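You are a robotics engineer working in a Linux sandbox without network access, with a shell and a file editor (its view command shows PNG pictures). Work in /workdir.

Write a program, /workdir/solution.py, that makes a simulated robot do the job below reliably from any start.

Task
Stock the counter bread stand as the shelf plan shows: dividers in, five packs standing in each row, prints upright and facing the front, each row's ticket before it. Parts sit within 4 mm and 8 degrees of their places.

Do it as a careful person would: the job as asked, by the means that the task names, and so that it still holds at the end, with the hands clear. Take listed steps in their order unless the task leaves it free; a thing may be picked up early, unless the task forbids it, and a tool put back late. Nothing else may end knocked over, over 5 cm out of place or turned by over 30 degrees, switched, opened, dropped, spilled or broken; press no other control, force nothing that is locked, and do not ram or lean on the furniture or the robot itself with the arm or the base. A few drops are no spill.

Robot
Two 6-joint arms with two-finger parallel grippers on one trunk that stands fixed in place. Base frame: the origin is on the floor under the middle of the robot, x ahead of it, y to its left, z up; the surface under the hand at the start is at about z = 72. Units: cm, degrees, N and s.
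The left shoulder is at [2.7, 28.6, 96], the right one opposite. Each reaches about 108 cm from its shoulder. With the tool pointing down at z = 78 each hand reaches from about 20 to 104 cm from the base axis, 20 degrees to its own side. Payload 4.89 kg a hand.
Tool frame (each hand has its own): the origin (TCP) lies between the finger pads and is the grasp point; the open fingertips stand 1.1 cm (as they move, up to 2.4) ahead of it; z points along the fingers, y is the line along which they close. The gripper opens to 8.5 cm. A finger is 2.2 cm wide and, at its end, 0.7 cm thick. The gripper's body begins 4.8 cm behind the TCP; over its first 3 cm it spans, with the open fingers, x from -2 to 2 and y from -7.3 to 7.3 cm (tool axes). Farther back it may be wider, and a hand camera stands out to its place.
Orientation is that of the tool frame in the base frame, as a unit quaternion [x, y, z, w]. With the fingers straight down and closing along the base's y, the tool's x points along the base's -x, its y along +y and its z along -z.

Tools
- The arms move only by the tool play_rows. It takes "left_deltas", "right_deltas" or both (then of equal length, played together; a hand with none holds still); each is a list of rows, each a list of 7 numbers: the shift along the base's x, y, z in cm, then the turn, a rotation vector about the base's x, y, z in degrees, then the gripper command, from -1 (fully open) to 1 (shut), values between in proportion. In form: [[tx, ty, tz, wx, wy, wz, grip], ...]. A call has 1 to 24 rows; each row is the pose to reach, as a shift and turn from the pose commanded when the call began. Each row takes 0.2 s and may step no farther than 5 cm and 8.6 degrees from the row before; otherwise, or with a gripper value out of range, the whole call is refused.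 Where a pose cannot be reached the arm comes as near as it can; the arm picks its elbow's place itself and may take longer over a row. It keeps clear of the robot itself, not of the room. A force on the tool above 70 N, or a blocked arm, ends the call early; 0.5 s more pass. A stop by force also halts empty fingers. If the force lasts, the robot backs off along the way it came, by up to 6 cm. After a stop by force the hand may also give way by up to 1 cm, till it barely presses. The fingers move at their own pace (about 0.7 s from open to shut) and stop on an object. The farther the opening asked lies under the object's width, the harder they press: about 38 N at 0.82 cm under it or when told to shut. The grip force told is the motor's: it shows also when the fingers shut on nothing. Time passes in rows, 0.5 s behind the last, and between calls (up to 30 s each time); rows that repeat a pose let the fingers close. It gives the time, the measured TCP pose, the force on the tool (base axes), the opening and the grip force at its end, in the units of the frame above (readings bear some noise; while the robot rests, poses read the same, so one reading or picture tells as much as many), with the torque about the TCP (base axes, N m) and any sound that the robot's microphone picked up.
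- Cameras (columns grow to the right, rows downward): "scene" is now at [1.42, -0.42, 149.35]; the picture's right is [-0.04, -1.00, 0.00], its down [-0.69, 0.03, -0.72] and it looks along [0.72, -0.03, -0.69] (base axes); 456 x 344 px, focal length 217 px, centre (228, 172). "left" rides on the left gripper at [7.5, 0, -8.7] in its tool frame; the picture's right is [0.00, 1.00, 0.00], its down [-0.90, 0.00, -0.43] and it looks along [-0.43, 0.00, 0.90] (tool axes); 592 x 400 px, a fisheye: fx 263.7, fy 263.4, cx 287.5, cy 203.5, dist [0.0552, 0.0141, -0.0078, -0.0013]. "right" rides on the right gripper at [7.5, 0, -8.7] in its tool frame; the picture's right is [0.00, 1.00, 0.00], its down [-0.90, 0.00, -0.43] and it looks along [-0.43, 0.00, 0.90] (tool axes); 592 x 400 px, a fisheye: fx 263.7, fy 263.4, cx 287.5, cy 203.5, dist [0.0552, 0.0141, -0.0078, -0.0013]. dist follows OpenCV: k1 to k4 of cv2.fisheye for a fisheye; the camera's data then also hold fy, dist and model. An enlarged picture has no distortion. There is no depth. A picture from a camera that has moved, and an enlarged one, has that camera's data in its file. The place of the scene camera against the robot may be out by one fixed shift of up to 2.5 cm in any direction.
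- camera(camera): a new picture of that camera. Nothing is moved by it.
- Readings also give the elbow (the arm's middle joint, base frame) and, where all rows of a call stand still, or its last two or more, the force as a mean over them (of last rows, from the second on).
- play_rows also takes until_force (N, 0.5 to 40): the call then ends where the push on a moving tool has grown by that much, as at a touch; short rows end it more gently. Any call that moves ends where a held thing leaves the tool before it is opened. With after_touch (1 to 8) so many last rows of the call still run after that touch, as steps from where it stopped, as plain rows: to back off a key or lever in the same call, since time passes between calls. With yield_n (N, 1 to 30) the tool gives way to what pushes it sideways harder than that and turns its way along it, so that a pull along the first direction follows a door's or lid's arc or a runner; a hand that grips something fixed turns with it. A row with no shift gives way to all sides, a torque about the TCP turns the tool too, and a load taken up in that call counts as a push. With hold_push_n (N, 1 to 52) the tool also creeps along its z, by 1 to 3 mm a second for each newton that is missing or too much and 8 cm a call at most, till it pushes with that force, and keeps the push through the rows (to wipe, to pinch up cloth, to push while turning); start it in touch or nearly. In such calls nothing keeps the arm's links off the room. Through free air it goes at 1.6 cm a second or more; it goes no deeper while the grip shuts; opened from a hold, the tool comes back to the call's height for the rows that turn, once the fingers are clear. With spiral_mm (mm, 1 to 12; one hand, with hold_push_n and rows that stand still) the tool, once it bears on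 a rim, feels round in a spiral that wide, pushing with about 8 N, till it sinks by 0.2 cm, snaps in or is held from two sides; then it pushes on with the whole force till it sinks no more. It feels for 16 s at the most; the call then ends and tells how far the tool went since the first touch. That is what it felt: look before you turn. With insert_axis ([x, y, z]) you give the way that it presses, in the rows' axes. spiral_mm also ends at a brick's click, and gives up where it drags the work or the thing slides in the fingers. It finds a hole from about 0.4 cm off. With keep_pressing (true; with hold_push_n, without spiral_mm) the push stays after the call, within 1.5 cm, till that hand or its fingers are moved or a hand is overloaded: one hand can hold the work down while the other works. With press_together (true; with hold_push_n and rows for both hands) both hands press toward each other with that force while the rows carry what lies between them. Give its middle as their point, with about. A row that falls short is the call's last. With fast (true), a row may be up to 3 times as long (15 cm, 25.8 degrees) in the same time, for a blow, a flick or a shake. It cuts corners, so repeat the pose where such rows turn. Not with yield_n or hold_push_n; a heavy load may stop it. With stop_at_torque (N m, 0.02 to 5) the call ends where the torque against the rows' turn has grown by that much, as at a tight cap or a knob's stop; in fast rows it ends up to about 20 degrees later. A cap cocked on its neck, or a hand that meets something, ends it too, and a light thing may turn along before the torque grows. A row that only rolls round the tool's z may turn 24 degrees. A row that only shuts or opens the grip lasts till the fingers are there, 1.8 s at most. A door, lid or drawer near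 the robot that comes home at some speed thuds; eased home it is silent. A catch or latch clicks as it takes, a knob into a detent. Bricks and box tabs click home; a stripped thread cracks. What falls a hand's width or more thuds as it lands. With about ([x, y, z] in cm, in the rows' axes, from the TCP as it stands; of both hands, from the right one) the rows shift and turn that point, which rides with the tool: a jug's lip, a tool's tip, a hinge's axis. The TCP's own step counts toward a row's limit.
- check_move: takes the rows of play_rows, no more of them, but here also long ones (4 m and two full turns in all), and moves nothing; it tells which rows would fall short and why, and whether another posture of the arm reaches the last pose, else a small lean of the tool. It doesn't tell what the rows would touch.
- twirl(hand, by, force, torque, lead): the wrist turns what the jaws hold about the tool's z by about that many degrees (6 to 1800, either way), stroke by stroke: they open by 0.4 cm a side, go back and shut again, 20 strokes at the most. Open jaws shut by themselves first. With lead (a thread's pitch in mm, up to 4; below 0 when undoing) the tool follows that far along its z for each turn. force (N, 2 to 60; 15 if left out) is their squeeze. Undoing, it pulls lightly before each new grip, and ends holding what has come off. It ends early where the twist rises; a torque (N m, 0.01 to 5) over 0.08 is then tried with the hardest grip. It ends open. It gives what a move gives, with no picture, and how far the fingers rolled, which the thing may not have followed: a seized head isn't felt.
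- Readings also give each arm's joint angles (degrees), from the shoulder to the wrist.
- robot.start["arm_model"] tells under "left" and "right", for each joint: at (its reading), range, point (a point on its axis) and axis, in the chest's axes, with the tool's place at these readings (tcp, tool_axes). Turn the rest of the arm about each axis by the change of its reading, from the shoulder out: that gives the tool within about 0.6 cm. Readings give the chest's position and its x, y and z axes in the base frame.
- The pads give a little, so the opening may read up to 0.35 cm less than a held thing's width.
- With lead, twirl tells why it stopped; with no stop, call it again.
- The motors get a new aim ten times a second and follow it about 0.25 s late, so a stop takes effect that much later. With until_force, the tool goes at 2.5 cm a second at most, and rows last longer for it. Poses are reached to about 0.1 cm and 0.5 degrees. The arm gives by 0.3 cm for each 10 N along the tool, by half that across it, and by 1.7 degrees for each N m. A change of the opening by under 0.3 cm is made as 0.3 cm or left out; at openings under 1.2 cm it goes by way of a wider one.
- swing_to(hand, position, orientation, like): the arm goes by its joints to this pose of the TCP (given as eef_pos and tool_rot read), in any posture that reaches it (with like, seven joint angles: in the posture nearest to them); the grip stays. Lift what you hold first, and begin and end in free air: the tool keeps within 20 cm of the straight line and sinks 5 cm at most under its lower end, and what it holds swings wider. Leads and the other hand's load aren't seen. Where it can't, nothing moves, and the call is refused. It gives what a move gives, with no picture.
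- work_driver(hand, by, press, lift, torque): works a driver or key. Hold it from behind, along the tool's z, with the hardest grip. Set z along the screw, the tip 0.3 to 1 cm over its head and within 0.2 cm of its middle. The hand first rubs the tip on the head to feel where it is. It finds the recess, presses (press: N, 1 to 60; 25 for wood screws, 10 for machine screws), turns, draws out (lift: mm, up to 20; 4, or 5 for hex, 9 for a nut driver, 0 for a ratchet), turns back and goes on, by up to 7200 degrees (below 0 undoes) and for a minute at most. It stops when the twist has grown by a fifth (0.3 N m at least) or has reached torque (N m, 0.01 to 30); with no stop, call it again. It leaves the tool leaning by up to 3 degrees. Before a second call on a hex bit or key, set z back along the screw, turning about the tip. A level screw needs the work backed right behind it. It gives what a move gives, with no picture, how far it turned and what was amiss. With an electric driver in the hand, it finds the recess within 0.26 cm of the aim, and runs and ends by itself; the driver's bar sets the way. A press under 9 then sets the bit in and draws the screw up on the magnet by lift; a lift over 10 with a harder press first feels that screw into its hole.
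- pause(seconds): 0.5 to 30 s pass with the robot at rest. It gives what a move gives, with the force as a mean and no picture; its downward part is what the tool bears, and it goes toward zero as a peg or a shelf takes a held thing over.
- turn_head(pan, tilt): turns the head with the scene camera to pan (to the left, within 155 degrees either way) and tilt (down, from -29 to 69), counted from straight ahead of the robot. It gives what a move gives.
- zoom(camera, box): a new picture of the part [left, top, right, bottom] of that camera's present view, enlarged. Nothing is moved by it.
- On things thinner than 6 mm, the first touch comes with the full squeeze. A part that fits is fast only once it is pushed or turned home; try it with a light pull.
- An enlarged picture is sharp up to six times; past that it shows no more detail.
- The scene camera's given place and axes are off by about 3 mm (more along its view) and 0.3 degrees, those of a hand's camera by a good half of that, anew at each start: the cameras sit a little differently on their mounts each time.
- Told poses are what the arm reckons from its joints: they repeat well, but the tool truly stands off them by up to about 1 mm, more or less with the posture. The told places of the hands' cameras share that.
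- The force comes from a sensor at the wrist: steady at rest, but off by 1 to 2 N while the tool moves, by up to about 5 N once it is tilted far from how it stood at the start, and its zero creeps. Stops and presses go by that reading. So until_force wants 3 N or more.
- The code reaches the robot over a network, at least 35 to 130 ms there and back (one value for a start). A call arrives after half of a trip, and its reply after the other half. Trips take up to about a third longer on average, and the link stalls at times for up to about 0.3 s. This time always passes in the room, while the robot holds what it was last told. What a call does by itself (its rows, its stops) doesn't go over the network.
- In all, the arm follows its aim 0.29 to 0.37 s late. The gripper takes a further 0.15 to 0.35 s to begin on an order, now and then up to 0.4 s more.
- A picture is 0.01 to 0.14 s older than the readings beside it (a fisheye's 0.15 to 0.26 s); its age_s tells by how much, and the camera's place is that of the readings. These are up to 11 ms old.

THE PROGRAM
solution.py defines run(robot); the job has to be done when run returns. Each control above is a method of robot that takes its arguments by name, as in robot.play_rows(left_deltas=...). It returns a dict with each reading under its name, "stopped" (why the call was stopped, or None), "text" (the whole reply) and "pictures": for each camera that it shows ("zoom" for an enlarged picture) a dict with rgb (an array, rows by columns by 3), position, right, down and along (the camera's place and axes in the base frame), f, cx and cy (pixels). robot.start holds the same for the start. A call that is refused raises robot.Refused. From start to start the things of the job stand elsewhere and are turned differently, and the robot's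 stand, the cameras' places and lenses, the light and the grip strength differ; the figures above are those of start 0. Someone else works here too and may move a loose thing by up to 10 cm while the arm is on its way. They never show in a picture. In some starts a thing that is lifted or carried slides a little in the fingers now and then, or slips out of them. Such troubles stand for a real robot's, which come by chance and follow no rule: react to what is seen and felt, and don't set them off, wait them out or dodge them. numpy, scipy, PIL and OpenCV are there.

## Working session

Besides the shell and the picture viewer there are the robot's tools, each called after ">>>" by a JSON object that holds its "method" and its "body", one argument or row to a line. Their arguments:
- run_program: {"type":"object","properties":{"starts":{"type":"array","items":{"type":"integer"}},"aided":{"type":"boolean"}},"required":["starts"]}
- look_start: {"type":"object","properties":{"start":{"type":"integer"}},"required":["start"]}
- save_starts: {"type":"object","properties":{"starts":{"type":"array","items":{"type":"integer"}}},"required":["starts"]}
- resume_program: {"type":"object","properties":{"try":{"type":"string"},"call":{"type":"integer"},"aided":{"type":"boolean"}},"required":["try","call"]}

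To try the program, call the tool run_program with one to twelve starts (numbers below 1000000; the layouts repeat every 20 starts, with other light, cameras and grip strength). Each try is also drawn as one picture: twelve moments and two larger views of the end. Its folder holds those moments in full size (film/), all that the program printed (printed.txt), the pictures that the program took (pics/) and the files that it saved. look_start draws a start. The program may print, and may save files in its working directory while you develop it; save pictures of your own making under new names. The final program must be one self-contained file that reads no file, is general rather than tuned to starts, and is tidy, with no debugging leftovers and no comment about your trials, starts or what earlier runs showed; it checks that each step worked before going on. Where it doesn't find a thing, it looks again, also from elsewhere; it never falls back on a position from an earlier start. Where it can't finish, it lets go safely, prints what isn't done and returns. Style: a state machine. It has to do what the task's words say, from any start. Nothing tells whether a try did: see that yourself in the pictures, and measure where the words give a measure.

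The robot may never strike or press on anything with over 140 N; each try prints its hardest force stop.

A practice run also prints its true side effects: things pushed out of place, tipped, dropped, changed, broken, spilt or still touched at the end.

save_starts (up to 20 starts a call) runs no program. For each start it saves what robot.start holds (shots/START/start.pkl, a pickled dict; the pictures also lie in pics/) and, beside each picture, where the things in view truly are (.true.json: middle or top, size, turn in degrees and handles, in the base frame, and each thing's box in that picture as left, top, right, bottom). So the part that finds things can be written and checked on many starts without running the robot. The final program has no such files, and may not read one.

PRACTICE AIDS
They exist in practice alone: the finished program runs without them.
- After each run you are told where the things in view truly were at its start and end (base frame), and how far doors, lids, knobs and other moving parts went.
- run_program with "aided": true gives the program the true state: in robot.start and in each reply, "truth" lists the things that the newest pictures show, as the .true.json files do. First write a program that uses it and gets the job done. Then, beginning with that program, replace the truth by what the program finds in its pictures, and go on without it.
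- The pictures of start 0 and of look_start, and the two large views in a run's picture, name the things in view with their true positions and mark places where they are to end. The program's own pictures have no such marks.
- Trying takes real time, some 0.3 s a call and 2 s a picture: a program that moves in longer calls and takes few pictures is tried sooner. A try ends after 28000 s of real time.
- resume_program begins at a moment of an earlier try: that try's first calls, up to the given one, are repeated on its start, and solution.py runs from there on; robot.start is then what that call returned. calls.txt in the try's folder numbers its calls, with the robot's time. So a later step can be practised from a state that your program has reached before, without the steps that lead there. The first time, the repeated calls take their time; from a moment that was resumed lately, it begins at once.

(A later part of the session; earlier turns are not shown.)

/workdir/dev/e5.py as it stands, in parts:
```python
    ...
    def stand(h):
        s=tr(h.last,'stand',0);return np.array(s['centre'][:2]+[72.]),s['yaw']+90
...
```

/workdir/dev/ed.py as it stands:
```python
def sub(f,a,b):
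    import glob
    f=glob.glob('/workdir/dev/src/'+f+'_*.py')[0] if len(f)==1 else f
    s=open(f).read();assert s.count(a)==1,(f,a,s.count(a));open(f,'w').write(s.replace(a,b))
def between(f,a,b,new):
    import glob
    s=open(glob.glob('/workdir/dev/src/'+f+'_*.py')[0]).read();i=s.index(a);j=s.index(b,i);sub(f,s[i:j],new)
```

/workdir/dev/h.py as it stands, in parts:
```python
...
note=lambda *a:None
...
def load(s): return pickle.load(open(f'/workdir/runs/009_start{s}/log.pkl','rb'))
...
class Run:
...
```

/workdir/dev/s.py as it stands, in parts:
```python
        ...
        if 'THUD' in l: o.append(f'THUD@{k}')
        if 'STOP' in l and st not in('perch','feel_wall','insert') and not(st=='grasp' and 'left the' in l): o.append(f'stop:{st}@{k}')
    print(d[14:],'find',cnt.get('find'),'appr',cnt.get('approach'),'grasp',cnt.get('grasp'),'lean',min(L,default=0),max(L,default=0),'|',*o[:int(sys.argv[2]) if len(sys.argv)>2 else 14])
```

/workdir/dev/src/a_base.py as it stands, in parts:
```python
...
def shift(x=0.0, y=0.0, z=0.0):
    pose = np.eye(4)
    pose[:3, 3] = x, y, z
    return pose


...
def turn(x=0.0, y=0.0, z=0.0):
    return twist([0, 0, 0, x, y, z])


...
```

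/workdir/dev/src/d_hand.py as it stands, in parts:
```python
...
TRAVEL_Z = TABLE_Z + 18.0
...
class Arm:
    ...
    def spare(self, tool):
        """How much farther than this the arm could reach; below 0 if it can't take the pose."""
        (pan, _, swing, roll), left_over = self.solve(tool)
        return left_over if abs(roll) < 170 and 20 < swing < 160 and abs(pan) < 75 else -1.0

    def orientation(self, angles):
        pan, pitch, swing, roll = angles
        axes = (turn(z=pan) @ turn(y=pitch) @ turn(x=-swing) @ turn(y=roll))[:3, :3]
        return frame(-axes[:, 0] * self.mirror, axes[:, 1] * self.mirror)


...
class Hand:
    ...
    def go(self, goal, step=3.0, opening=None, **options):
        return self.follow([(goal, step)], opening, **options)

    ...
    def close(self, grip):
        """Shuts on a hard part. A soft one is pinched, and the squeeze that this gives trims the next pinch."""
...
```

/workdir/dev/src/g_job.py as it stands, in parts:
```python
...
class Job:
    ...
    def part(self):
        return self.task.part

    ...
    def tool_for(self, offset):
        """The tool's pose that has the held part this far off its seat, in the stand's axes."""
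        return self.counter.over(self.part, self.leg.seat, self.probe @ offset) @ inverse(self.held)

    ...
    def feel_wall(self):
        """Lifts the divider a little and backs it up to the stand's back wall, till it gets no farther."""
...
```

View /tmp/m.png

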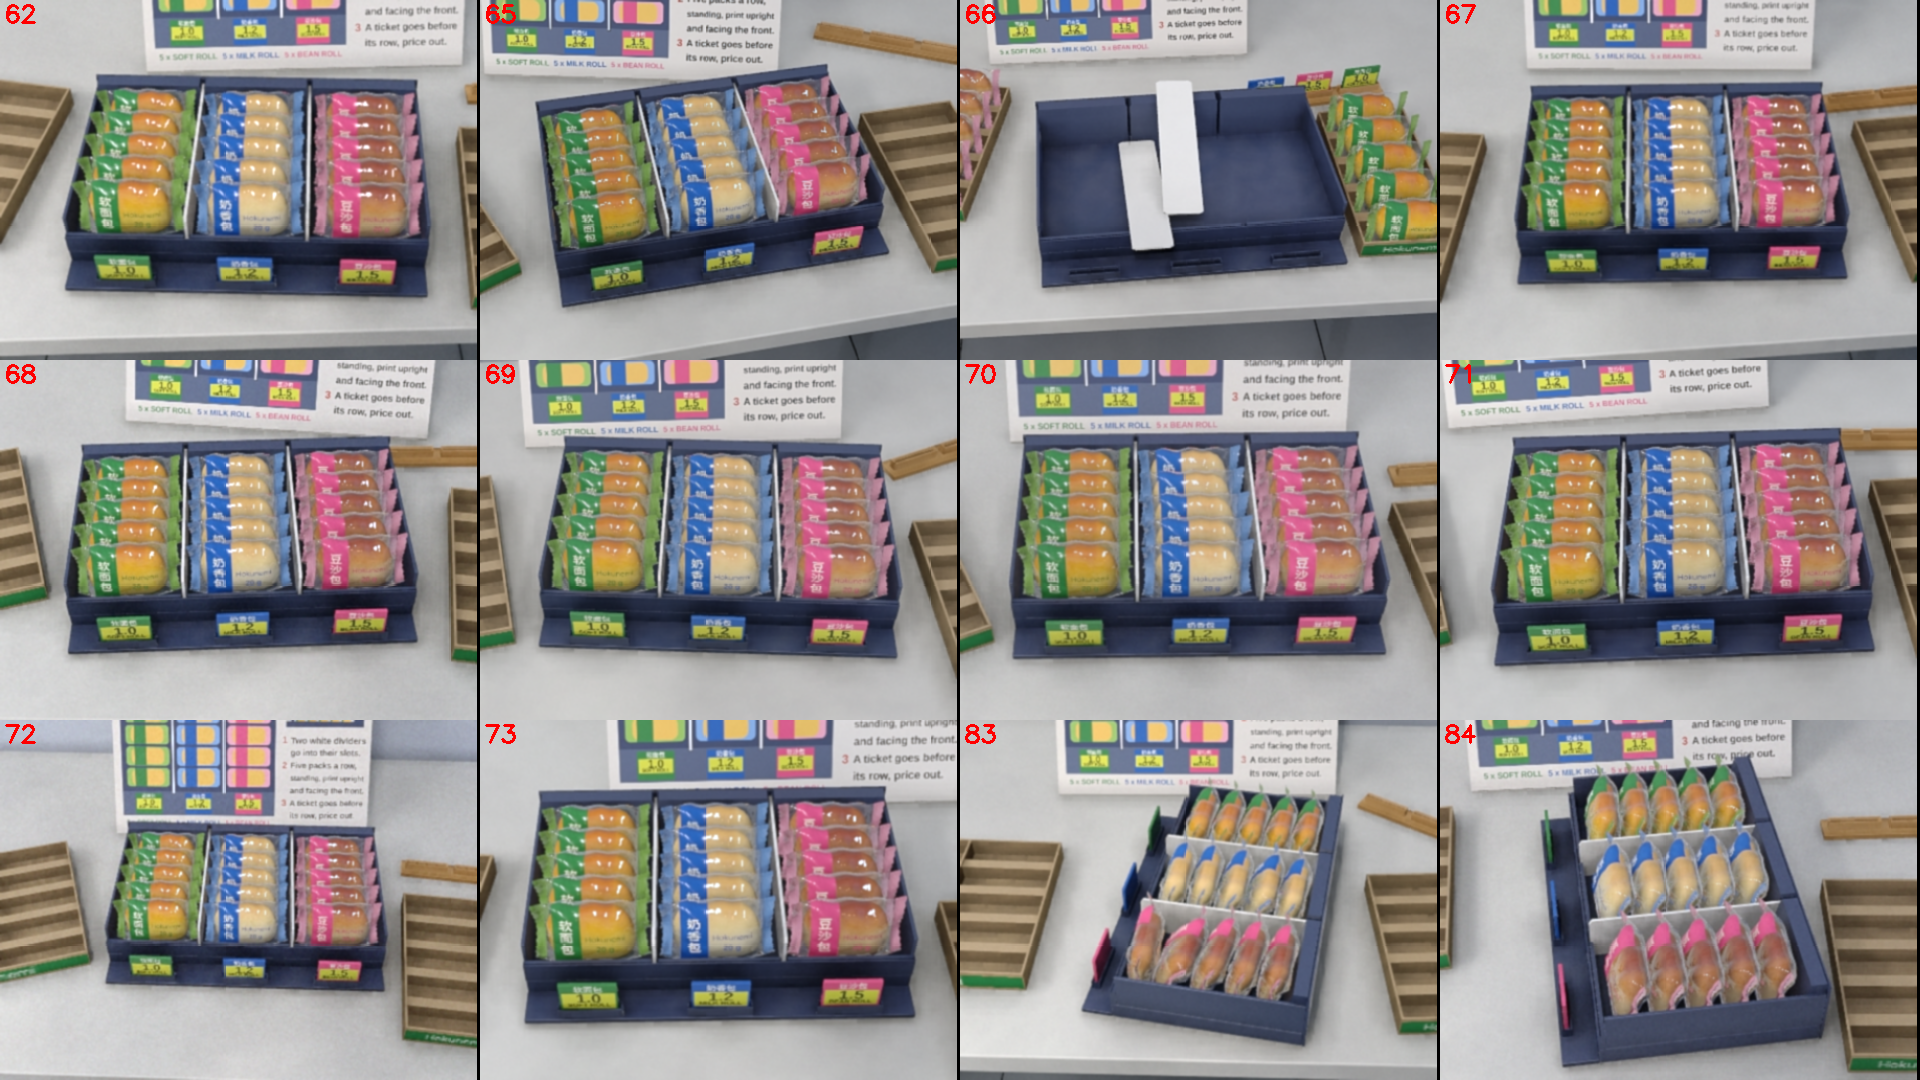

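```bash
cd /workdir/dev && sed -i "s/('perch','feel_wall','insert')/('perch','feel_wall','feel_sides','insert')/" s.py && python s.py 036 | tail -2; grep -v "   view" ../runs/036_start83/res.txt | awk '/pink pack 10 /{f=1} /blue pack 12 /{f=0} f' | cut -c1-150 | tail -50; tail -8 ../runs/036_start83/res.txt | cut -c1-150; cat v.py
```

```text
036_start83 find 8 appr 31 grasp 31 lean 0 0 | slide@2:0.0/0.38 slide@3:0.1/0.36 back_out@14 back_out@14 back_out@14 back_out@14 slide@14:-0.3/0.37 back_out@14 back_out@14 back_out@14 back_out@14 slide@14:0.1/0.2 stop:grasp@14 stop:grasp@14
036_start84 find 8 appr 24 grasp 23 lean 0 0 | back_out@0 back_out@0 stop:lean@2 stop:lean@2
choose pink pack 10 call 381 t 895.4
approach pink pack 10 call 381 t 895.4
   leg left 9 1.98 0.0 0 2
aim pink pack 10 call 382 t 899.9
   part pink pack 1.0 at [-29.54   1.06   3.88] roll,lean [-0.1 16.8] yaw 97.4 
grasp pink pack 10 call 383 t 899.9
   seize 0.0 3.48 4.3 [-0.2  0.1  1.8]
carry pink pack 10 call 387 t 911.1
align pink pack 10 call 389 t 917.8
   stand 0.87 (array([82.18,  1.14, 72.06]), np.float64(-99.5))
   part pink pack 0.61 at [-3.07  1.18 14.31] roll,lean [-0.2  3.1] yaw 0.6 
enter pink pack 10 call 390 t 917.8
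insert pink pack 10 call 391 t 920.8
   STOP call 392 stopped in row 24 (left hand): the force on the tool changed ([70.35, 6.96, 79.86], [-1.6, 1.0, 0.2]) 
   in [0.08 0.65 0.  ] [-1.6  1.   0.2] 
release pink pack 10 call 392 t 926.6
verify pink pack 10 call 394 t 931.4
   stand 0.81 (array([82.02,  1.23, 72.04]), np.float64(-99.5))
   part pink pack 0.78 at [ -3.27 -12.28   5.7 ] roll,lean [0.1 1.1] yaw 1.8 
judge pink pack 10 call 395 t 931.4
lean pink pack 10 call 395 t 931.4
   stand 0.75 (array([82.1 ,  1.18, 72.05]), np.float64(-99.6))
   part pink pack 0.8 at [ -2.28 -12.43   5.71] roll,lean [-0.5 19.1] yaw 0.9 
judge pink pack 10 call 401 t 942.9
tick_off pink pack 10 call 401 t 942.9
choose pink pack 11 call 401 t 942.9
approach pink pack 11 call 401 t 942.9
   leg left 9 1.94 0.0 0 1
aim pink pack 11 call 402 t 947.5
   part pink pack 1.0 at [-30.12   5.94   3.91] roll,lean [-0.1 18. ] yaw 97.0 
grasp pink pack 11 call 403 t 947.5
   seize 0.0 3.48 5.3 [0.3 0.  2.6]
carry pink pack 11 call 407 t 958.9
align pink pack 11 call 409 t 965.4
   stand 0.87 (array([82.2 ,  1.09, 72.  ]), np.float64(-99.6))
   part pink pack 0.59 at [-6.76  1.06 14.21] roll,lean [-0.1  1.5] yaw 0.8 
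enter pink pack 11 call 410 t 965.4
insert pink pack 11 call 411 t 968.4
   in [ 0.13  0.63 -0.13] [-1.1  0.3  2.6] 
release pink pack 11 call 413 t 975.1
verify pink pack 11 call 415 t 979.7
   stand 0.84 (array([82.11,  1.16, 72.02]), np.float64(-99.6))
   part pink pack 0.78 at [ -6.8  -12.29   5.7 ] roll,lean [0.1 1.2] yaw 1.0 
judge pink pack 11 call 416 t 979.7
lean pink pack 11 call 416 t 979.7
   stand 0.86 (array([82.09,  1.19, 72.  ]), np.float64(-99.6))
   part pink pack 0.74 at [ -5.86 -12.39   5.71] roll,lean [-0.6 18.9] yaw -0.4 
judge pink pack 11 call 422 t 991.5
tick_off pink pack 11 call 422 t 991.5
tick_off pink ticket 19 call 756 t 1943.8
choose  20 call 756 t 1943.8
inspect  20 call 756 t 1943.8
   view 138
   view 139
   stand 0.89 (array([82.29,  1.08, 72.04]), np.float64(-99.6))
   view 140
real 2148.25
exec(open('/workdir/dev/h.py').read())
R=Run(sys.argv[1]);sc=float(sys.argv[2]);ims=[]
for i in map(int,sys.argv[3:]):
    v=R.view(i);it=[]
    for tag,a in R.notes(i):
        if tag=='stand': it.append((STAND,a[1]))
        if tag=='part':
            n=a[0].split();P=Divider() if n[0]=='divider' else {'pack':Pack,'ticket':Ticket}[n[1]](n[0]);it+=[(s,a[2]) for s in P.shapes]
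    im=overlay(v,it if not os.environ.get('RAW') else [],sc);cv2.putText(im,f'{i} {v.state}',(5,20),0,.6,(255,0,255),2);ims.append(im)
mont(ims,min(len(ims),int(os.environ.get('C',3))))
```

```bash
cd /workdir/dev && awk '/blue pack 14 /{f=1} /blue pack 15 /{f=0} f' ../runs/036_start83/res.txt | grep -v "^carry\|^enter\|   stand\|STOP\|^judge\|^release" | cut -c1-110 | awk '/   view/{printf "[v%s]",$2; next} {print}' | head -90; RAW=1 python v.py 036_start83 1 138 139
```

```text
choose blue pack 14 call 467 t 1095.9
approach blue pack 14 call 467 t 1095.9
   leg left 4 1.55 0.0 0 3
aim blue pack 14 call 468 t 1100.3
[v87]   part blue pack 1.0 at [-41.38  -6.22   3.69] roll,lean [-0.  17.5] yaw 96.8 
grasp blue pack 14 call 469 t 1100.3
   seize 0.0 3.41 3.8 [1.6 0.  1.8]
align blue pack 14 call 475 t 1118.7
[v88]   part blue pack 0.61 at [ 0.53  2.24 14.24] roll,lean [0.3 0.4] yaw 0.6 
insert blue pack 14 call 478 t 1129.7
   in [0.63 0.75 2.67] [-1.3  0.5  0.2] 
back_out blue pack 14 call 479 t 1134.0
align blue pack 14 call 483 t 1148.4
[v89]   part blue pack 0.44 at [  0.49 -10.34  14.05] roll,lean [-0.1  2.7] yaw -0.1 
insert blue pack 14 call 486 t 1159.5
   in [0.55 0.71 2.27] [-1.5  0.2  0.7] 
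back_out blue pack 14 call 488 t 1166.7
align blue pack 14 call 492 t 1179.0
[v90]   part blue pack 0.43 at [  0.39 -10.36  14.29] roll,lean [0.3 2.8] yaw 0.3 
insert blue pack 14 call 495 t 1190.0
   in [0.52 0.69 2.26] [-2.3  0.4  0.7] 
back_out blue pack 14 call 497 t 1197.2
align blue pack 14 call 501 t 1209.4
[v91]   part blue pack 0.5 at [  0.39 -10.45  14.59] roll,lean [ 0.5 -3.2] yaw 0.5 
insert blue pack 14 call 504 t 1220.6
   in [0.61 0.72 3.31] [-1.8  0.1  0. ] 
back_out blue pack 14 call 505 t 1223.6
align blue pack 14 call 509 t 1238.4
[v92]   part blue pack 0.37 at [  0.41 -10.57  14.7 ] roll,lean [  0.1 -10.4] yaw 0.4 
insert blue pack 14 call 512 t 1249.6
   in [0.61 0.73 3.48] [-1.3  0.   0.9] 
back_out blue pack 14 call 513 t 1252.5
align blue pack 14 call 517 t 1267.5
[v93]   part blue pack 0.43 at [  0.49 -10.53  14.75] roll,lean [0.2 6.3] yaw 0.3 
insert blue pack 14 call 520 t 1278.8
   in [0.44 0.66 2.87] [-0.6  0.   0.4] 
back_out blue pack 14 call 521 t 1282.4
align blue pack 14 call 525 t 1297.4
[v94]   part blue pack 0.44 at [  0.41 -10.64  14.42] roll,lean [-0.4 -0.6] yaw 0.0 
insert blue pack 14 call 528 t 1308.6
   in [0.51 0.68 2.86] [-0.7  0.2  1.5] 
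back_out blue pack 14 call 529 t 1312.3
align blue pack 14 call 533 t 1327.3
[v95]   part blue pack 0.4 at [  0.29 -10.59  14.42] roll,lean [-0.2 -1. ] yaw -0.1 
insert blue pack 14 call 536 t 1338.5
   in [0.35 0.68 2.28] [-0.8  0.1  0.6] 
back_out blue pack 14 call 538 t 1345.7
align blue pack 14 call 542 t 1357.8
[v96]   part blue pack 0.2 at [  0.35 -10.47  14.34] roll,lean [-0.1 -1.6] yaw 0.2 
insert blue pack 14 call 545 t 1369.0
   in [0.18 0.6  1.74] [-1.2 -0.9  1.4] 
verify blue pack 14 call 549 t 1385.3
[v97]   part blue pack 0.6 at [ 0.57 -0.05  5.7 ] roll,lean [-0.1 -5.2] yaw 12.1 
approach blue pack 14 call 550 t 1385.3
   leg left 4 1.97 0.0 0 3
aim blue pack 14 call 551 t 1387.7
[v98]   part blue pack 1.0 at [ 0.66 -0.01  5.7 ] roll,lean [  0.1 -12.2] yaw 13.8 
grasp blue pack 14 call 552 t 1387.7
trace blue pack 14 call 560 t 1404.0
[v99][v100][v101]   part blue pack 62.72 at [-4.56 -1.86  5.39] roll,lean [-3.7 36.4] yaw -128.6 
approach blue pack 14 call 566 t 1416.1
   leg left 12 4.34 0.0 2.67 3
grasp blue pack 14 call 568 t 1430.2
trace blue pack 14 call 572 t 1437.8
[v102][v103][v104]   part blue pack 58.66 at [-4.53 -1.83  5.31] roll,lean [-4.  36.3] yaw -127.6 
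approach blue pack 14 call 578 t 1449.5
   leg left 14 4.44 0.0 1.67 3
grasp blue pack 14 call 580 t 1464.1
   seize 0.0 3.45 6.3 [-2.6 -2.4  3.6]
align blue pack 14 call 586 t 1483.2
[v105]   part blue pack 0.39 at [ 0.54  4.99 14.32] roll,lean [0.2 7.9] yaw -0.0 
insert blue pack 14 call 588 t 1485.5
   in [0.12 0.71 0.03] [-1.3  0.   0.5] 
verify blue pack 14 call 592 t 1497.3
[v106]   part blue pack 0.74 at [ 0.43 -0.04  5.7 ] roll,lean [-0.2 -3.8] yaw 1.8 
lean blue pack 14 call 593 t 1497.3
[v107]   part blue pack 0.58 at [ 1.41 -0.08  5.7 ] roll,lean [-0.5 16.7] yaw -0.9 
tick_off blue pack 14 call 599 t 1509.4
```

View /tmp/m.png

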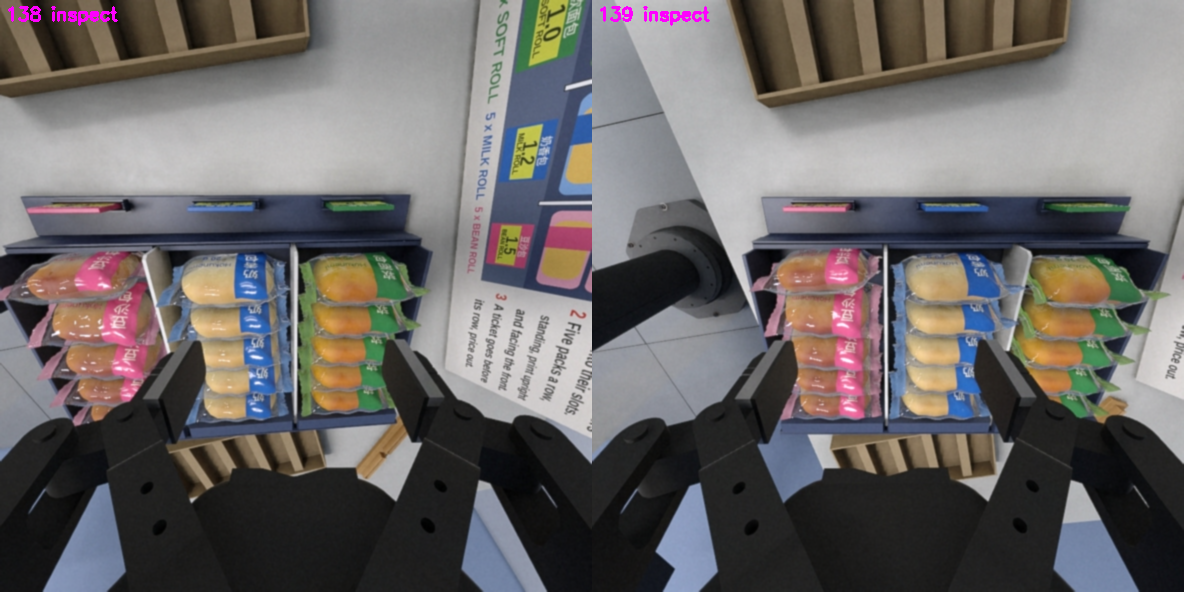

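```bash
cd /workdir/dev && python v.py 036_start83 1 86 88 89 92 97 99 && cp /tmp/m.png /tmp/m1.png; grep -A1 "^align\|^aim" ../runs/036_start66/res.txt | grep view | tr -d '\n'; python v.py 036_start66 1 11 12 13
```

```text
   view 9   view 10   view 11   view 12   view 13   view 17
```

View /tmp/m1.png

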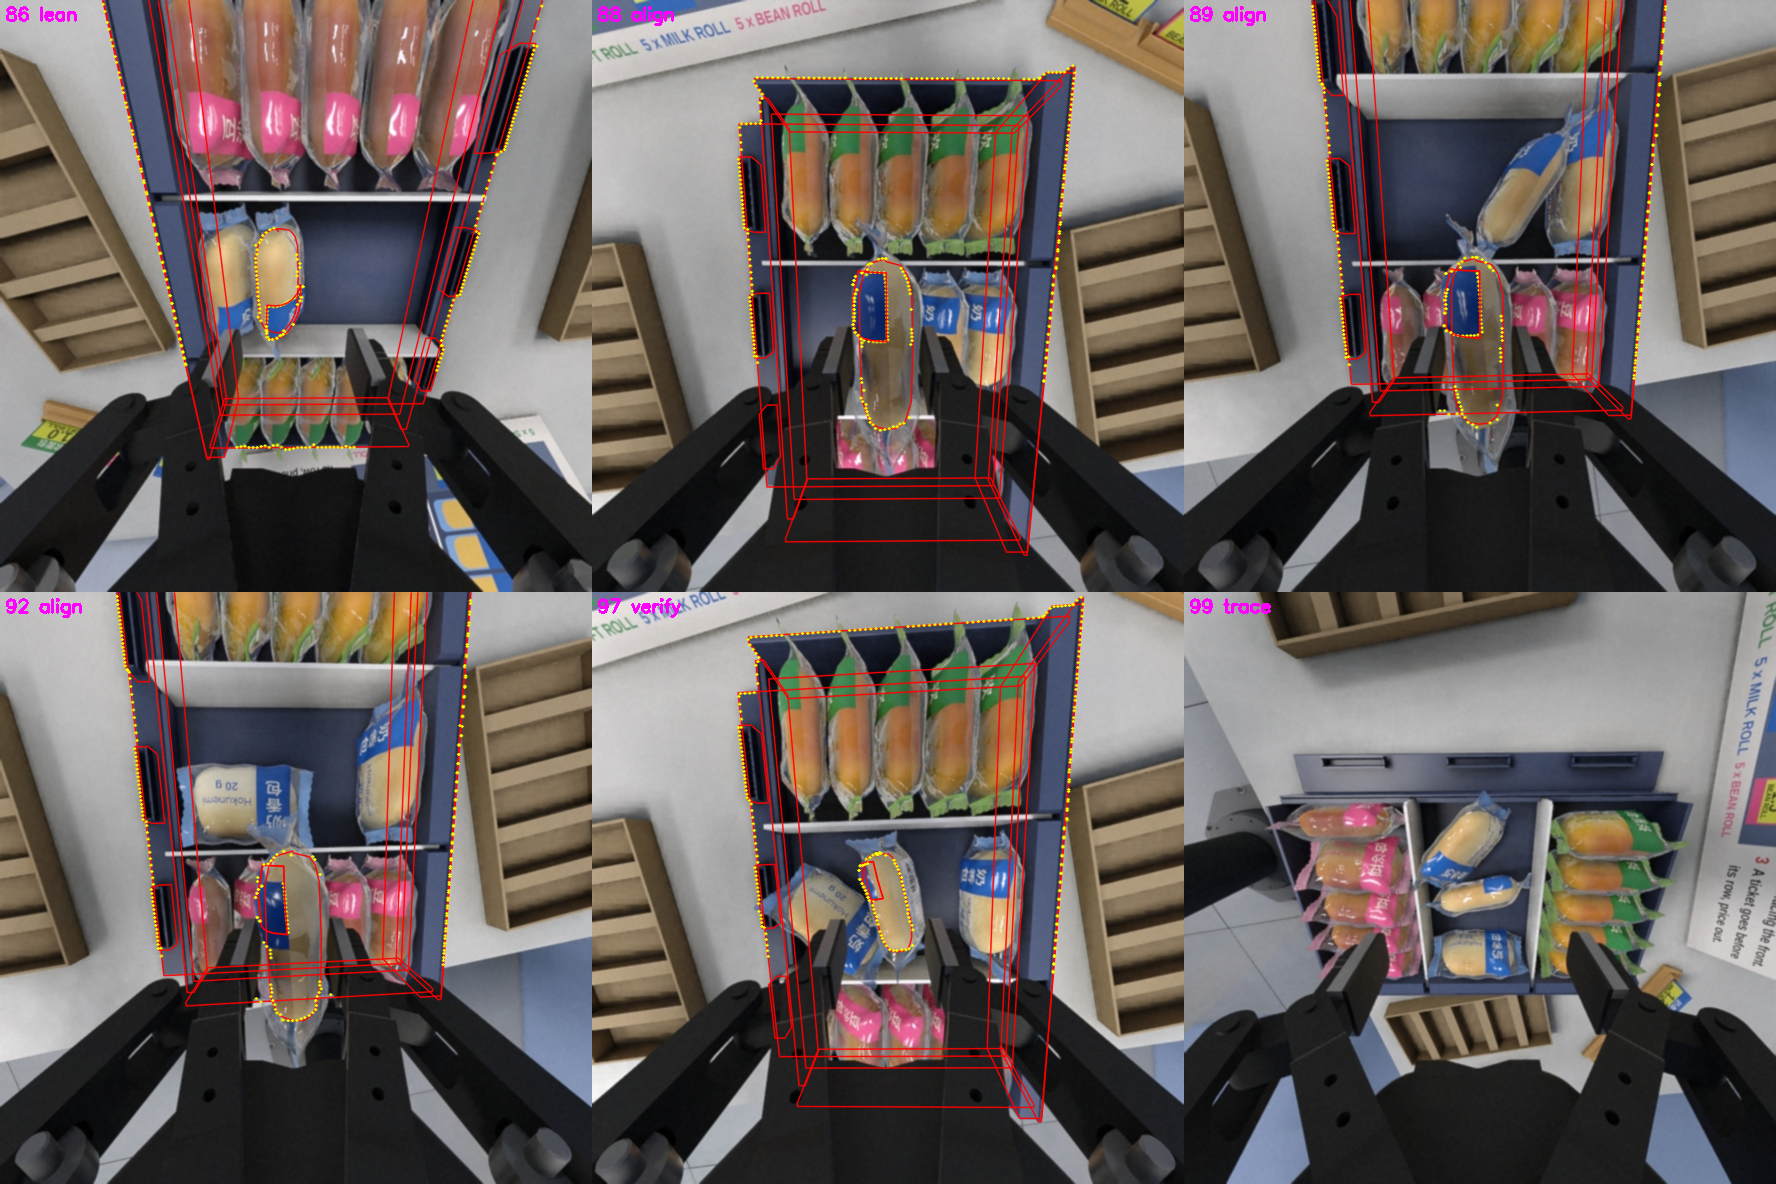

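View /tmp/m.png

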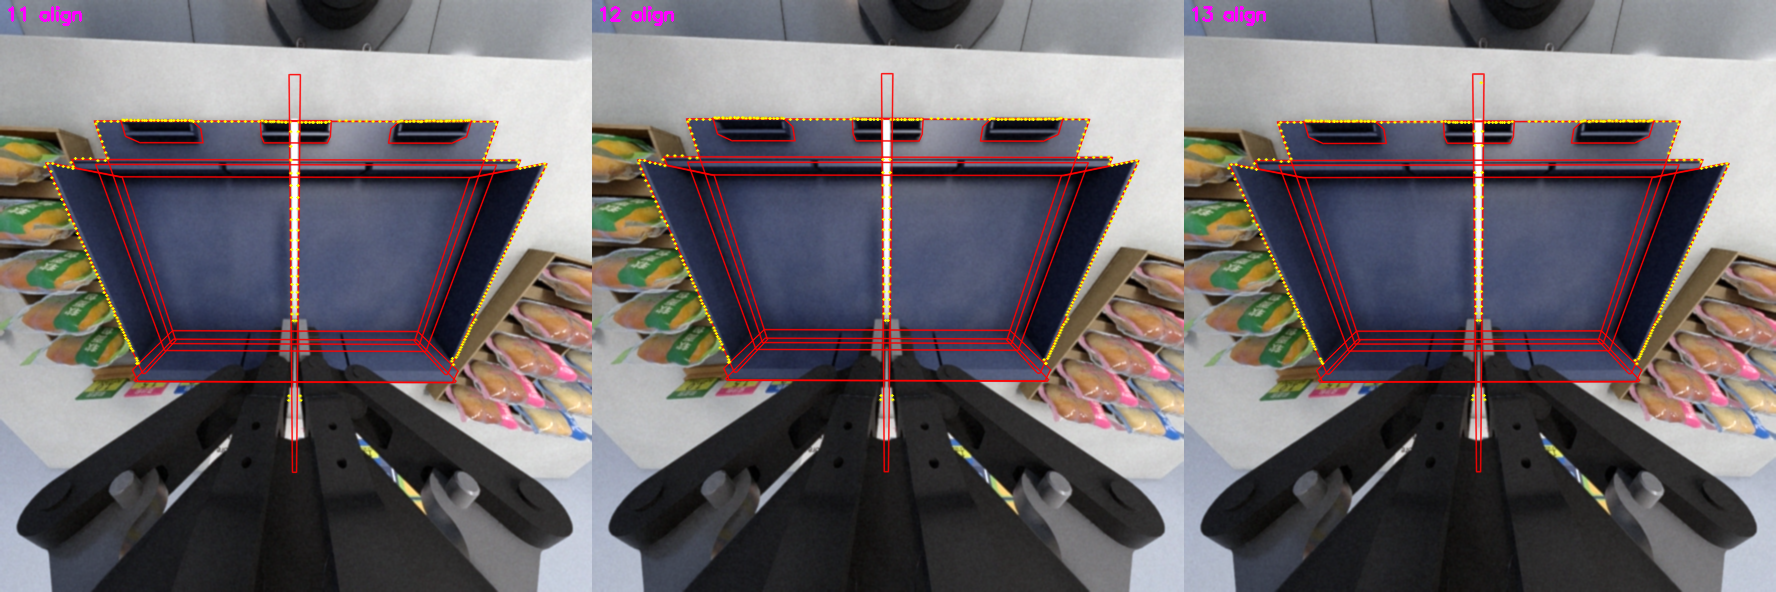

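```bash
cd /workdir/dev && python - <<'EOF'
exec(open('/workdir/dev/h.py').read())
R=Run('036_start83')
for n in range(474,484):
    c=R.calls[n]
    if 'left_joint angles' in c: print(n,c['time_s'],c['left_joint angles'],c['left_eef_pos'])
S=pickle.load(open('/workdir/shots/0/start.pkl','rb'));print(S['arm_model']['left']['range'])
EOF
for r in 033_start64 036_start70 036_start84; do echo $r; grep -B12 "^back_out" ../runs/$r/res.txt | grep "^enter\|^insert\|   in \|part\|sides\|wall\|sag\|view" | grep -v "^feel"| head -22 | cut -c1-120; done
```

```text
474 1113.8 [-5.1, 48.3, 0.0, 73.5, 124.0, 106.9, -98.1] [82.18, 42.36, 80.88]
475 1118.7 [20.4, 52.8, 0.0, 56.3, 125.7, 93.0, -169.7] [83.69, 0.22, 88.56]
477 1124.6 [18.6, 50.7, 0.0, 60.1, 126.9, 86.9, 19.5] [82.7, 0.71, 88.52]
478 1129.7 [17.1, 50.1, 0.0, 63.4, 128.9, 81.9, 168.6] [81.89, 1.16, 87.21]
479 1134.0 [16.3, 53.1, 0.0, 65.0, 133.4, 80.0, 122.0] [82.11, 1.3, 82.69]
480 1136.3 [16.3, 49.5, 0.0, 62.9, 127.7, 79.9, 122.0] [82.11, 1.32, 88.29]
481 1138.3 [16.3, 47.9, 0.0, 61.3, 124.5, 79.9, 122.1] [82.11, 1.32, 91.23]
482 1143.9 [19.6, 40.7, 0.0, 75.2, 131.5, 87.5, -49.5] [75.75, 1.91, 90.52]
483 1148.4 [22.1, 37.2, 0.0, 84.8, 138.5, 92.9, -168.4] [71.25, 2.33, 88.68]
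[[-170.0, 170.0], [-95.0, 112.0], [0.0, 0.0], [2.0, 164.0], [-66.0, 273.0], [-170.0, 170.0], [-175.0, 175.0]]
033_start64
   part green pack 1.0 at [23.39 -6.05  3.61] roll,lean [ 0.1 17.2] yaw 81.4 
   view 30
   part green pack 0.56 at [ -6.38 -13.79  14.56] roll,lean [-0.7  0.5] yaw -0.6 
enter green pack 5 call 161 t 362.2
insert green pack 5 call 162 t 364.7
   in [0.07 0.68 2.08] [ 0.   0.  -0.4] 
   view 31
   part green pack 0.39 at [ -6.44 -13.63  14.03] roll,lean [-0.1 -1.3] yaw 0.3 
enter green pack 5 call 167 t 374.6
insert green pack 5 call 168 t 376.8
   in [0.   0.7  1.53] [ 0.6  0.3 -0.4] 
   view 32
   part green pack 0.49 at [ -6.71 -13.71  14.07] roll,lean [-0.3 -0.4] yaw -0.9 
enter green pack 5 call 173 t 387.1
insert green pack 5 call 174 t 389.2
   in [-0.11  0.79  1.17] [0.6 0.4 0.3] 
   view 33
   part green pack 0.53 at [ -6.75 -13.72  14.36] roll,lean [-0.1 -0.4] yaw -0.3 
enter green pack 5 call 179 t 400.0
insert green pack 5 call 180 t 402.2
   in [-0.05  0.74  0.85] [-0.1 -0.7 -1.3] 
   view 34
036_start70
   part blue pack 1.0 at [-15.65  39.94   3.66] roll,lean [-0.  14.5] yaw 22.1 
   view 61
   part blue pack 0.32 at [ 8.05 -1.42 14.31] roll,lean [-0.5  0.6] yaw -0.5 
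enter blue pack 12 call 348 t 739.2
insert blue pack 12 call 349 t 741.3
   in [-0.58  0.42  2.72] [-0.3  0.2  0.9] 
   view 62
   part blue pack 0.34 at [ 7.97 -1.32 14.41] roll,lean [ 0.  -2.6] yaw -0.4 
enter blue pack 12 call 354 t 750.6
insert blue pack 12 call 355 t 752.9
   in [-0.54  0.36  2.67] [-1.4 -0.5  1.2] 
   view 63
   part blue pack 0.28 at [ 7.68 -1.23 14.91] roll,lean [0.  0.3] yaw -0.2 
enter blue pack 12 call 360 t 762.2
insert blue pack 12 call 361 t 764.5
   in [-0.58  0.35  2.42] [-0.9 -0.5  0.7] 
   view 64
   part blue pack 0.33 at [ 7.54 -1.34 15.01] roll,lean [-0.6  0.4] yaw -0.6 
enter blue pack 12 call 366 t 773.7
insert blue pack 12 call 367 t 776.0
   in [-0.48  0.28  2.8 ] [-0.2 -0.5  0.5] 
   view 65
036_start84
   sides 0.63 0.28 [ 3.1  0.9 -0.2]
   wall 0.21 [0.9 0.9 0. ]
insert divider 0 call 61 t 113.2
   in [-0.03  0.33  2.82] [ 0.6 -0.2  1.4] 
   sides 0.65 0.33 [ 2.6  0.9 -0.3]
   wall -0.13 [ 0.5  1.6 -0.6]
insert divider 0 call 83 t 157.2
   in [-0.05  0.31  2.89] [ 0.  -0.4  1.2] 
```

```bash
cd /workdir/dev && python - <<'EOF'
import glob,re
for f in sorted(glob.glob('/workdir/runs/03[45]_start*/res.txt')):
    T=[];st=None;o=[]
    for l in open(f):
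        if l[0]!=' ':
            if st=='perch' and len(T)>=2:
                a,b=T[-2:];o.append('true %.2f hand %.2f dF %.1f dT %.2f'%(abs(b[0])-6.3 if b[0]>0 else b[0]+6.3,a[1]-6.3 if b[0]>0 else a[1]+6.3,b[2]-a[2],b[3]-a[3]))
            st=l.split()[0];T=[]
        elif l.startswith('   T '):
            g=[x.split() for x in re.findall(r'\[(.*?)\]',l)];T.append((float(g[0][1]),float(g[2][1]),float(g[3][1]),float(g[4][2])))
    print(f[14:25],' | '.join(o))
EOF
```

```text
034_start11 true 0.03 hand 0.06 dF 0.3 dT 0.00 | true 0.03 hand 0.03 dF -1.2 dT -0.01
034_start13 true 0.04 hand 0.00 dF -0.1 dT 0.01 | true 0.02 hand 0.00 dF -0.2 dT 0.01
034_start51 true 0.03 hand 0.05 dF 0.4 dT 0.07 | true -0.07 hand -0.02 dF 0.7 dT 0.10
034_start57 true 0.01 hand 0.00 dF 1.1 dT 0.09 | true -0.09 hand -0.17 dF 0.4 dT 0.04
034_start60 true -0.08 hand -0.15 dF 0.9 dT 0.09 | true -0.12 hand -0.13 dF 0.7 dT 0.03
034_start63 true 0.18 hand 0.21 dF -1.6 dT -0.11 | true 0.13 hand 0.24 dF -3.1 dT -0.01 | true 0.17 hand 0.34 dF -2.0 dT -0.16 | true -0.02 hand 0.01 dF 0.2 dT 0.01 | true 0.09 hand 0.18 dF -2.2 dT -0.13
035_start44 true 0.10 hand 0.15 dF -1.0 dT -0.10 | true 0.04 hand 0.18 dF -1.2 dT -0.11
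035_start57 true 0.02 hand 0.00 dF 0.1 dT 0.01 | true 0.01 hand -0.02 dF 0.3 dT 0.03
035_start63 true 0.18 hand 0.16 dF -0.7 dT -0.04 | true 0.03 hand 0.04 dF -0.5 dT -0.04
```

```bash
cd /workdir/dev && PYTHONPATH=. python - <<'EOF'
from ed import sub, between
between('g','''        hand.go(self.tool_for(perch), 0.4, until_force=5)
''','    def feel_wall(self):','''        hand.go(self.tool_for(perch), 0.4, until_force=5)
        unloaded = hand.force
        hand.close(self.leg.grip)
        self.probe = shift(y=GIVE * (hand.force - unloaded) @ self.counter.stand[:3, 1]) @ self.probe
        note("sides", self.probe[1, 3], 0)
        return self.feel_wall

''')
sub('g','''        """Stands a divider in its slots with its nose on the front wall, and grips it anew in case it has slid."""
''','''        """Stands a divider in its slots with its nose on the front wall, and grips it anew in case it has slid.

        If the slots then press it sideways, the hand is off their middle."""
''')
sub('g','if not 0 < short < 3.5:','if not 0 < short < 4.5:')
sub('d','SOFT_SQUEEZE = 5.3\n','SOFT_SQUEEZE = 5.3\nGIVE = 0.09    # how far a held divider yields sideways to each newton\n')
sub('g','self.probe = shift(*part.probes[self.visits[self.back_out] % len(part.probes)])','self.probe = part.probes[self.visits[self.back_out] % len(part.probes)]')
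sub('e','probes = [(0, 0), (0.3, 0), (0, 0.15), (0, -0.15), (-0.3, 0)]','probes = [shift(y=y) @ turn(z=4 * y) for y in (0, 0.1, -0.1, 0.2, -0.2)]')
sub('e','probes = [(0, 0), (-0.2, 0), (-0.3, -0.3), (-0.3, 0.3)]','probes = [shift(x, y) for x, y in ((0, 0), (-0.2, 0), (-0.3, -0.3), (-0.3, 0.3))]')
sub('e','probes = [(0, 0), (0, 0.2), (0, -0.2), (0.17, 0), (-0.17, 0)]','probes = [shift(x, y) for x, y in ((0, 0), (0, 0.2), (0, -0.2), (0.17, 0), (-0.17, 0))]')
between('d','    def spare(self, tool):','    def orientation(self','''    def spare(self, *tools):
        """How much farther than these poses the arm could reach; below 0 if it can't take them without unwinding."""
        angles, left_over = zip(*map(self.solve, tools))
        within = np.all(np.abs(np.subtract(angles, (0, 0, 90, 0))) < (75, 180, 70, 170))
        return min(left_over) if within and np.ptp(angles, axis=0).max() < 180 else -1.0

''')
sub('g','spare = min(map(hand.arm.spare, [shift(z=max(TRAVEL_Z - tools[0][2, 3], 8)) @ tools[0], *tools]))','spare = hand.arm.spare(shift(z=max(TRAVEL_Z - tools[0][2, 3], 8)) @ tools[0], *tools)')
EOF
python v.py 036_start70 1 60 61 62 63 64 66
```

```text
(no output)
```

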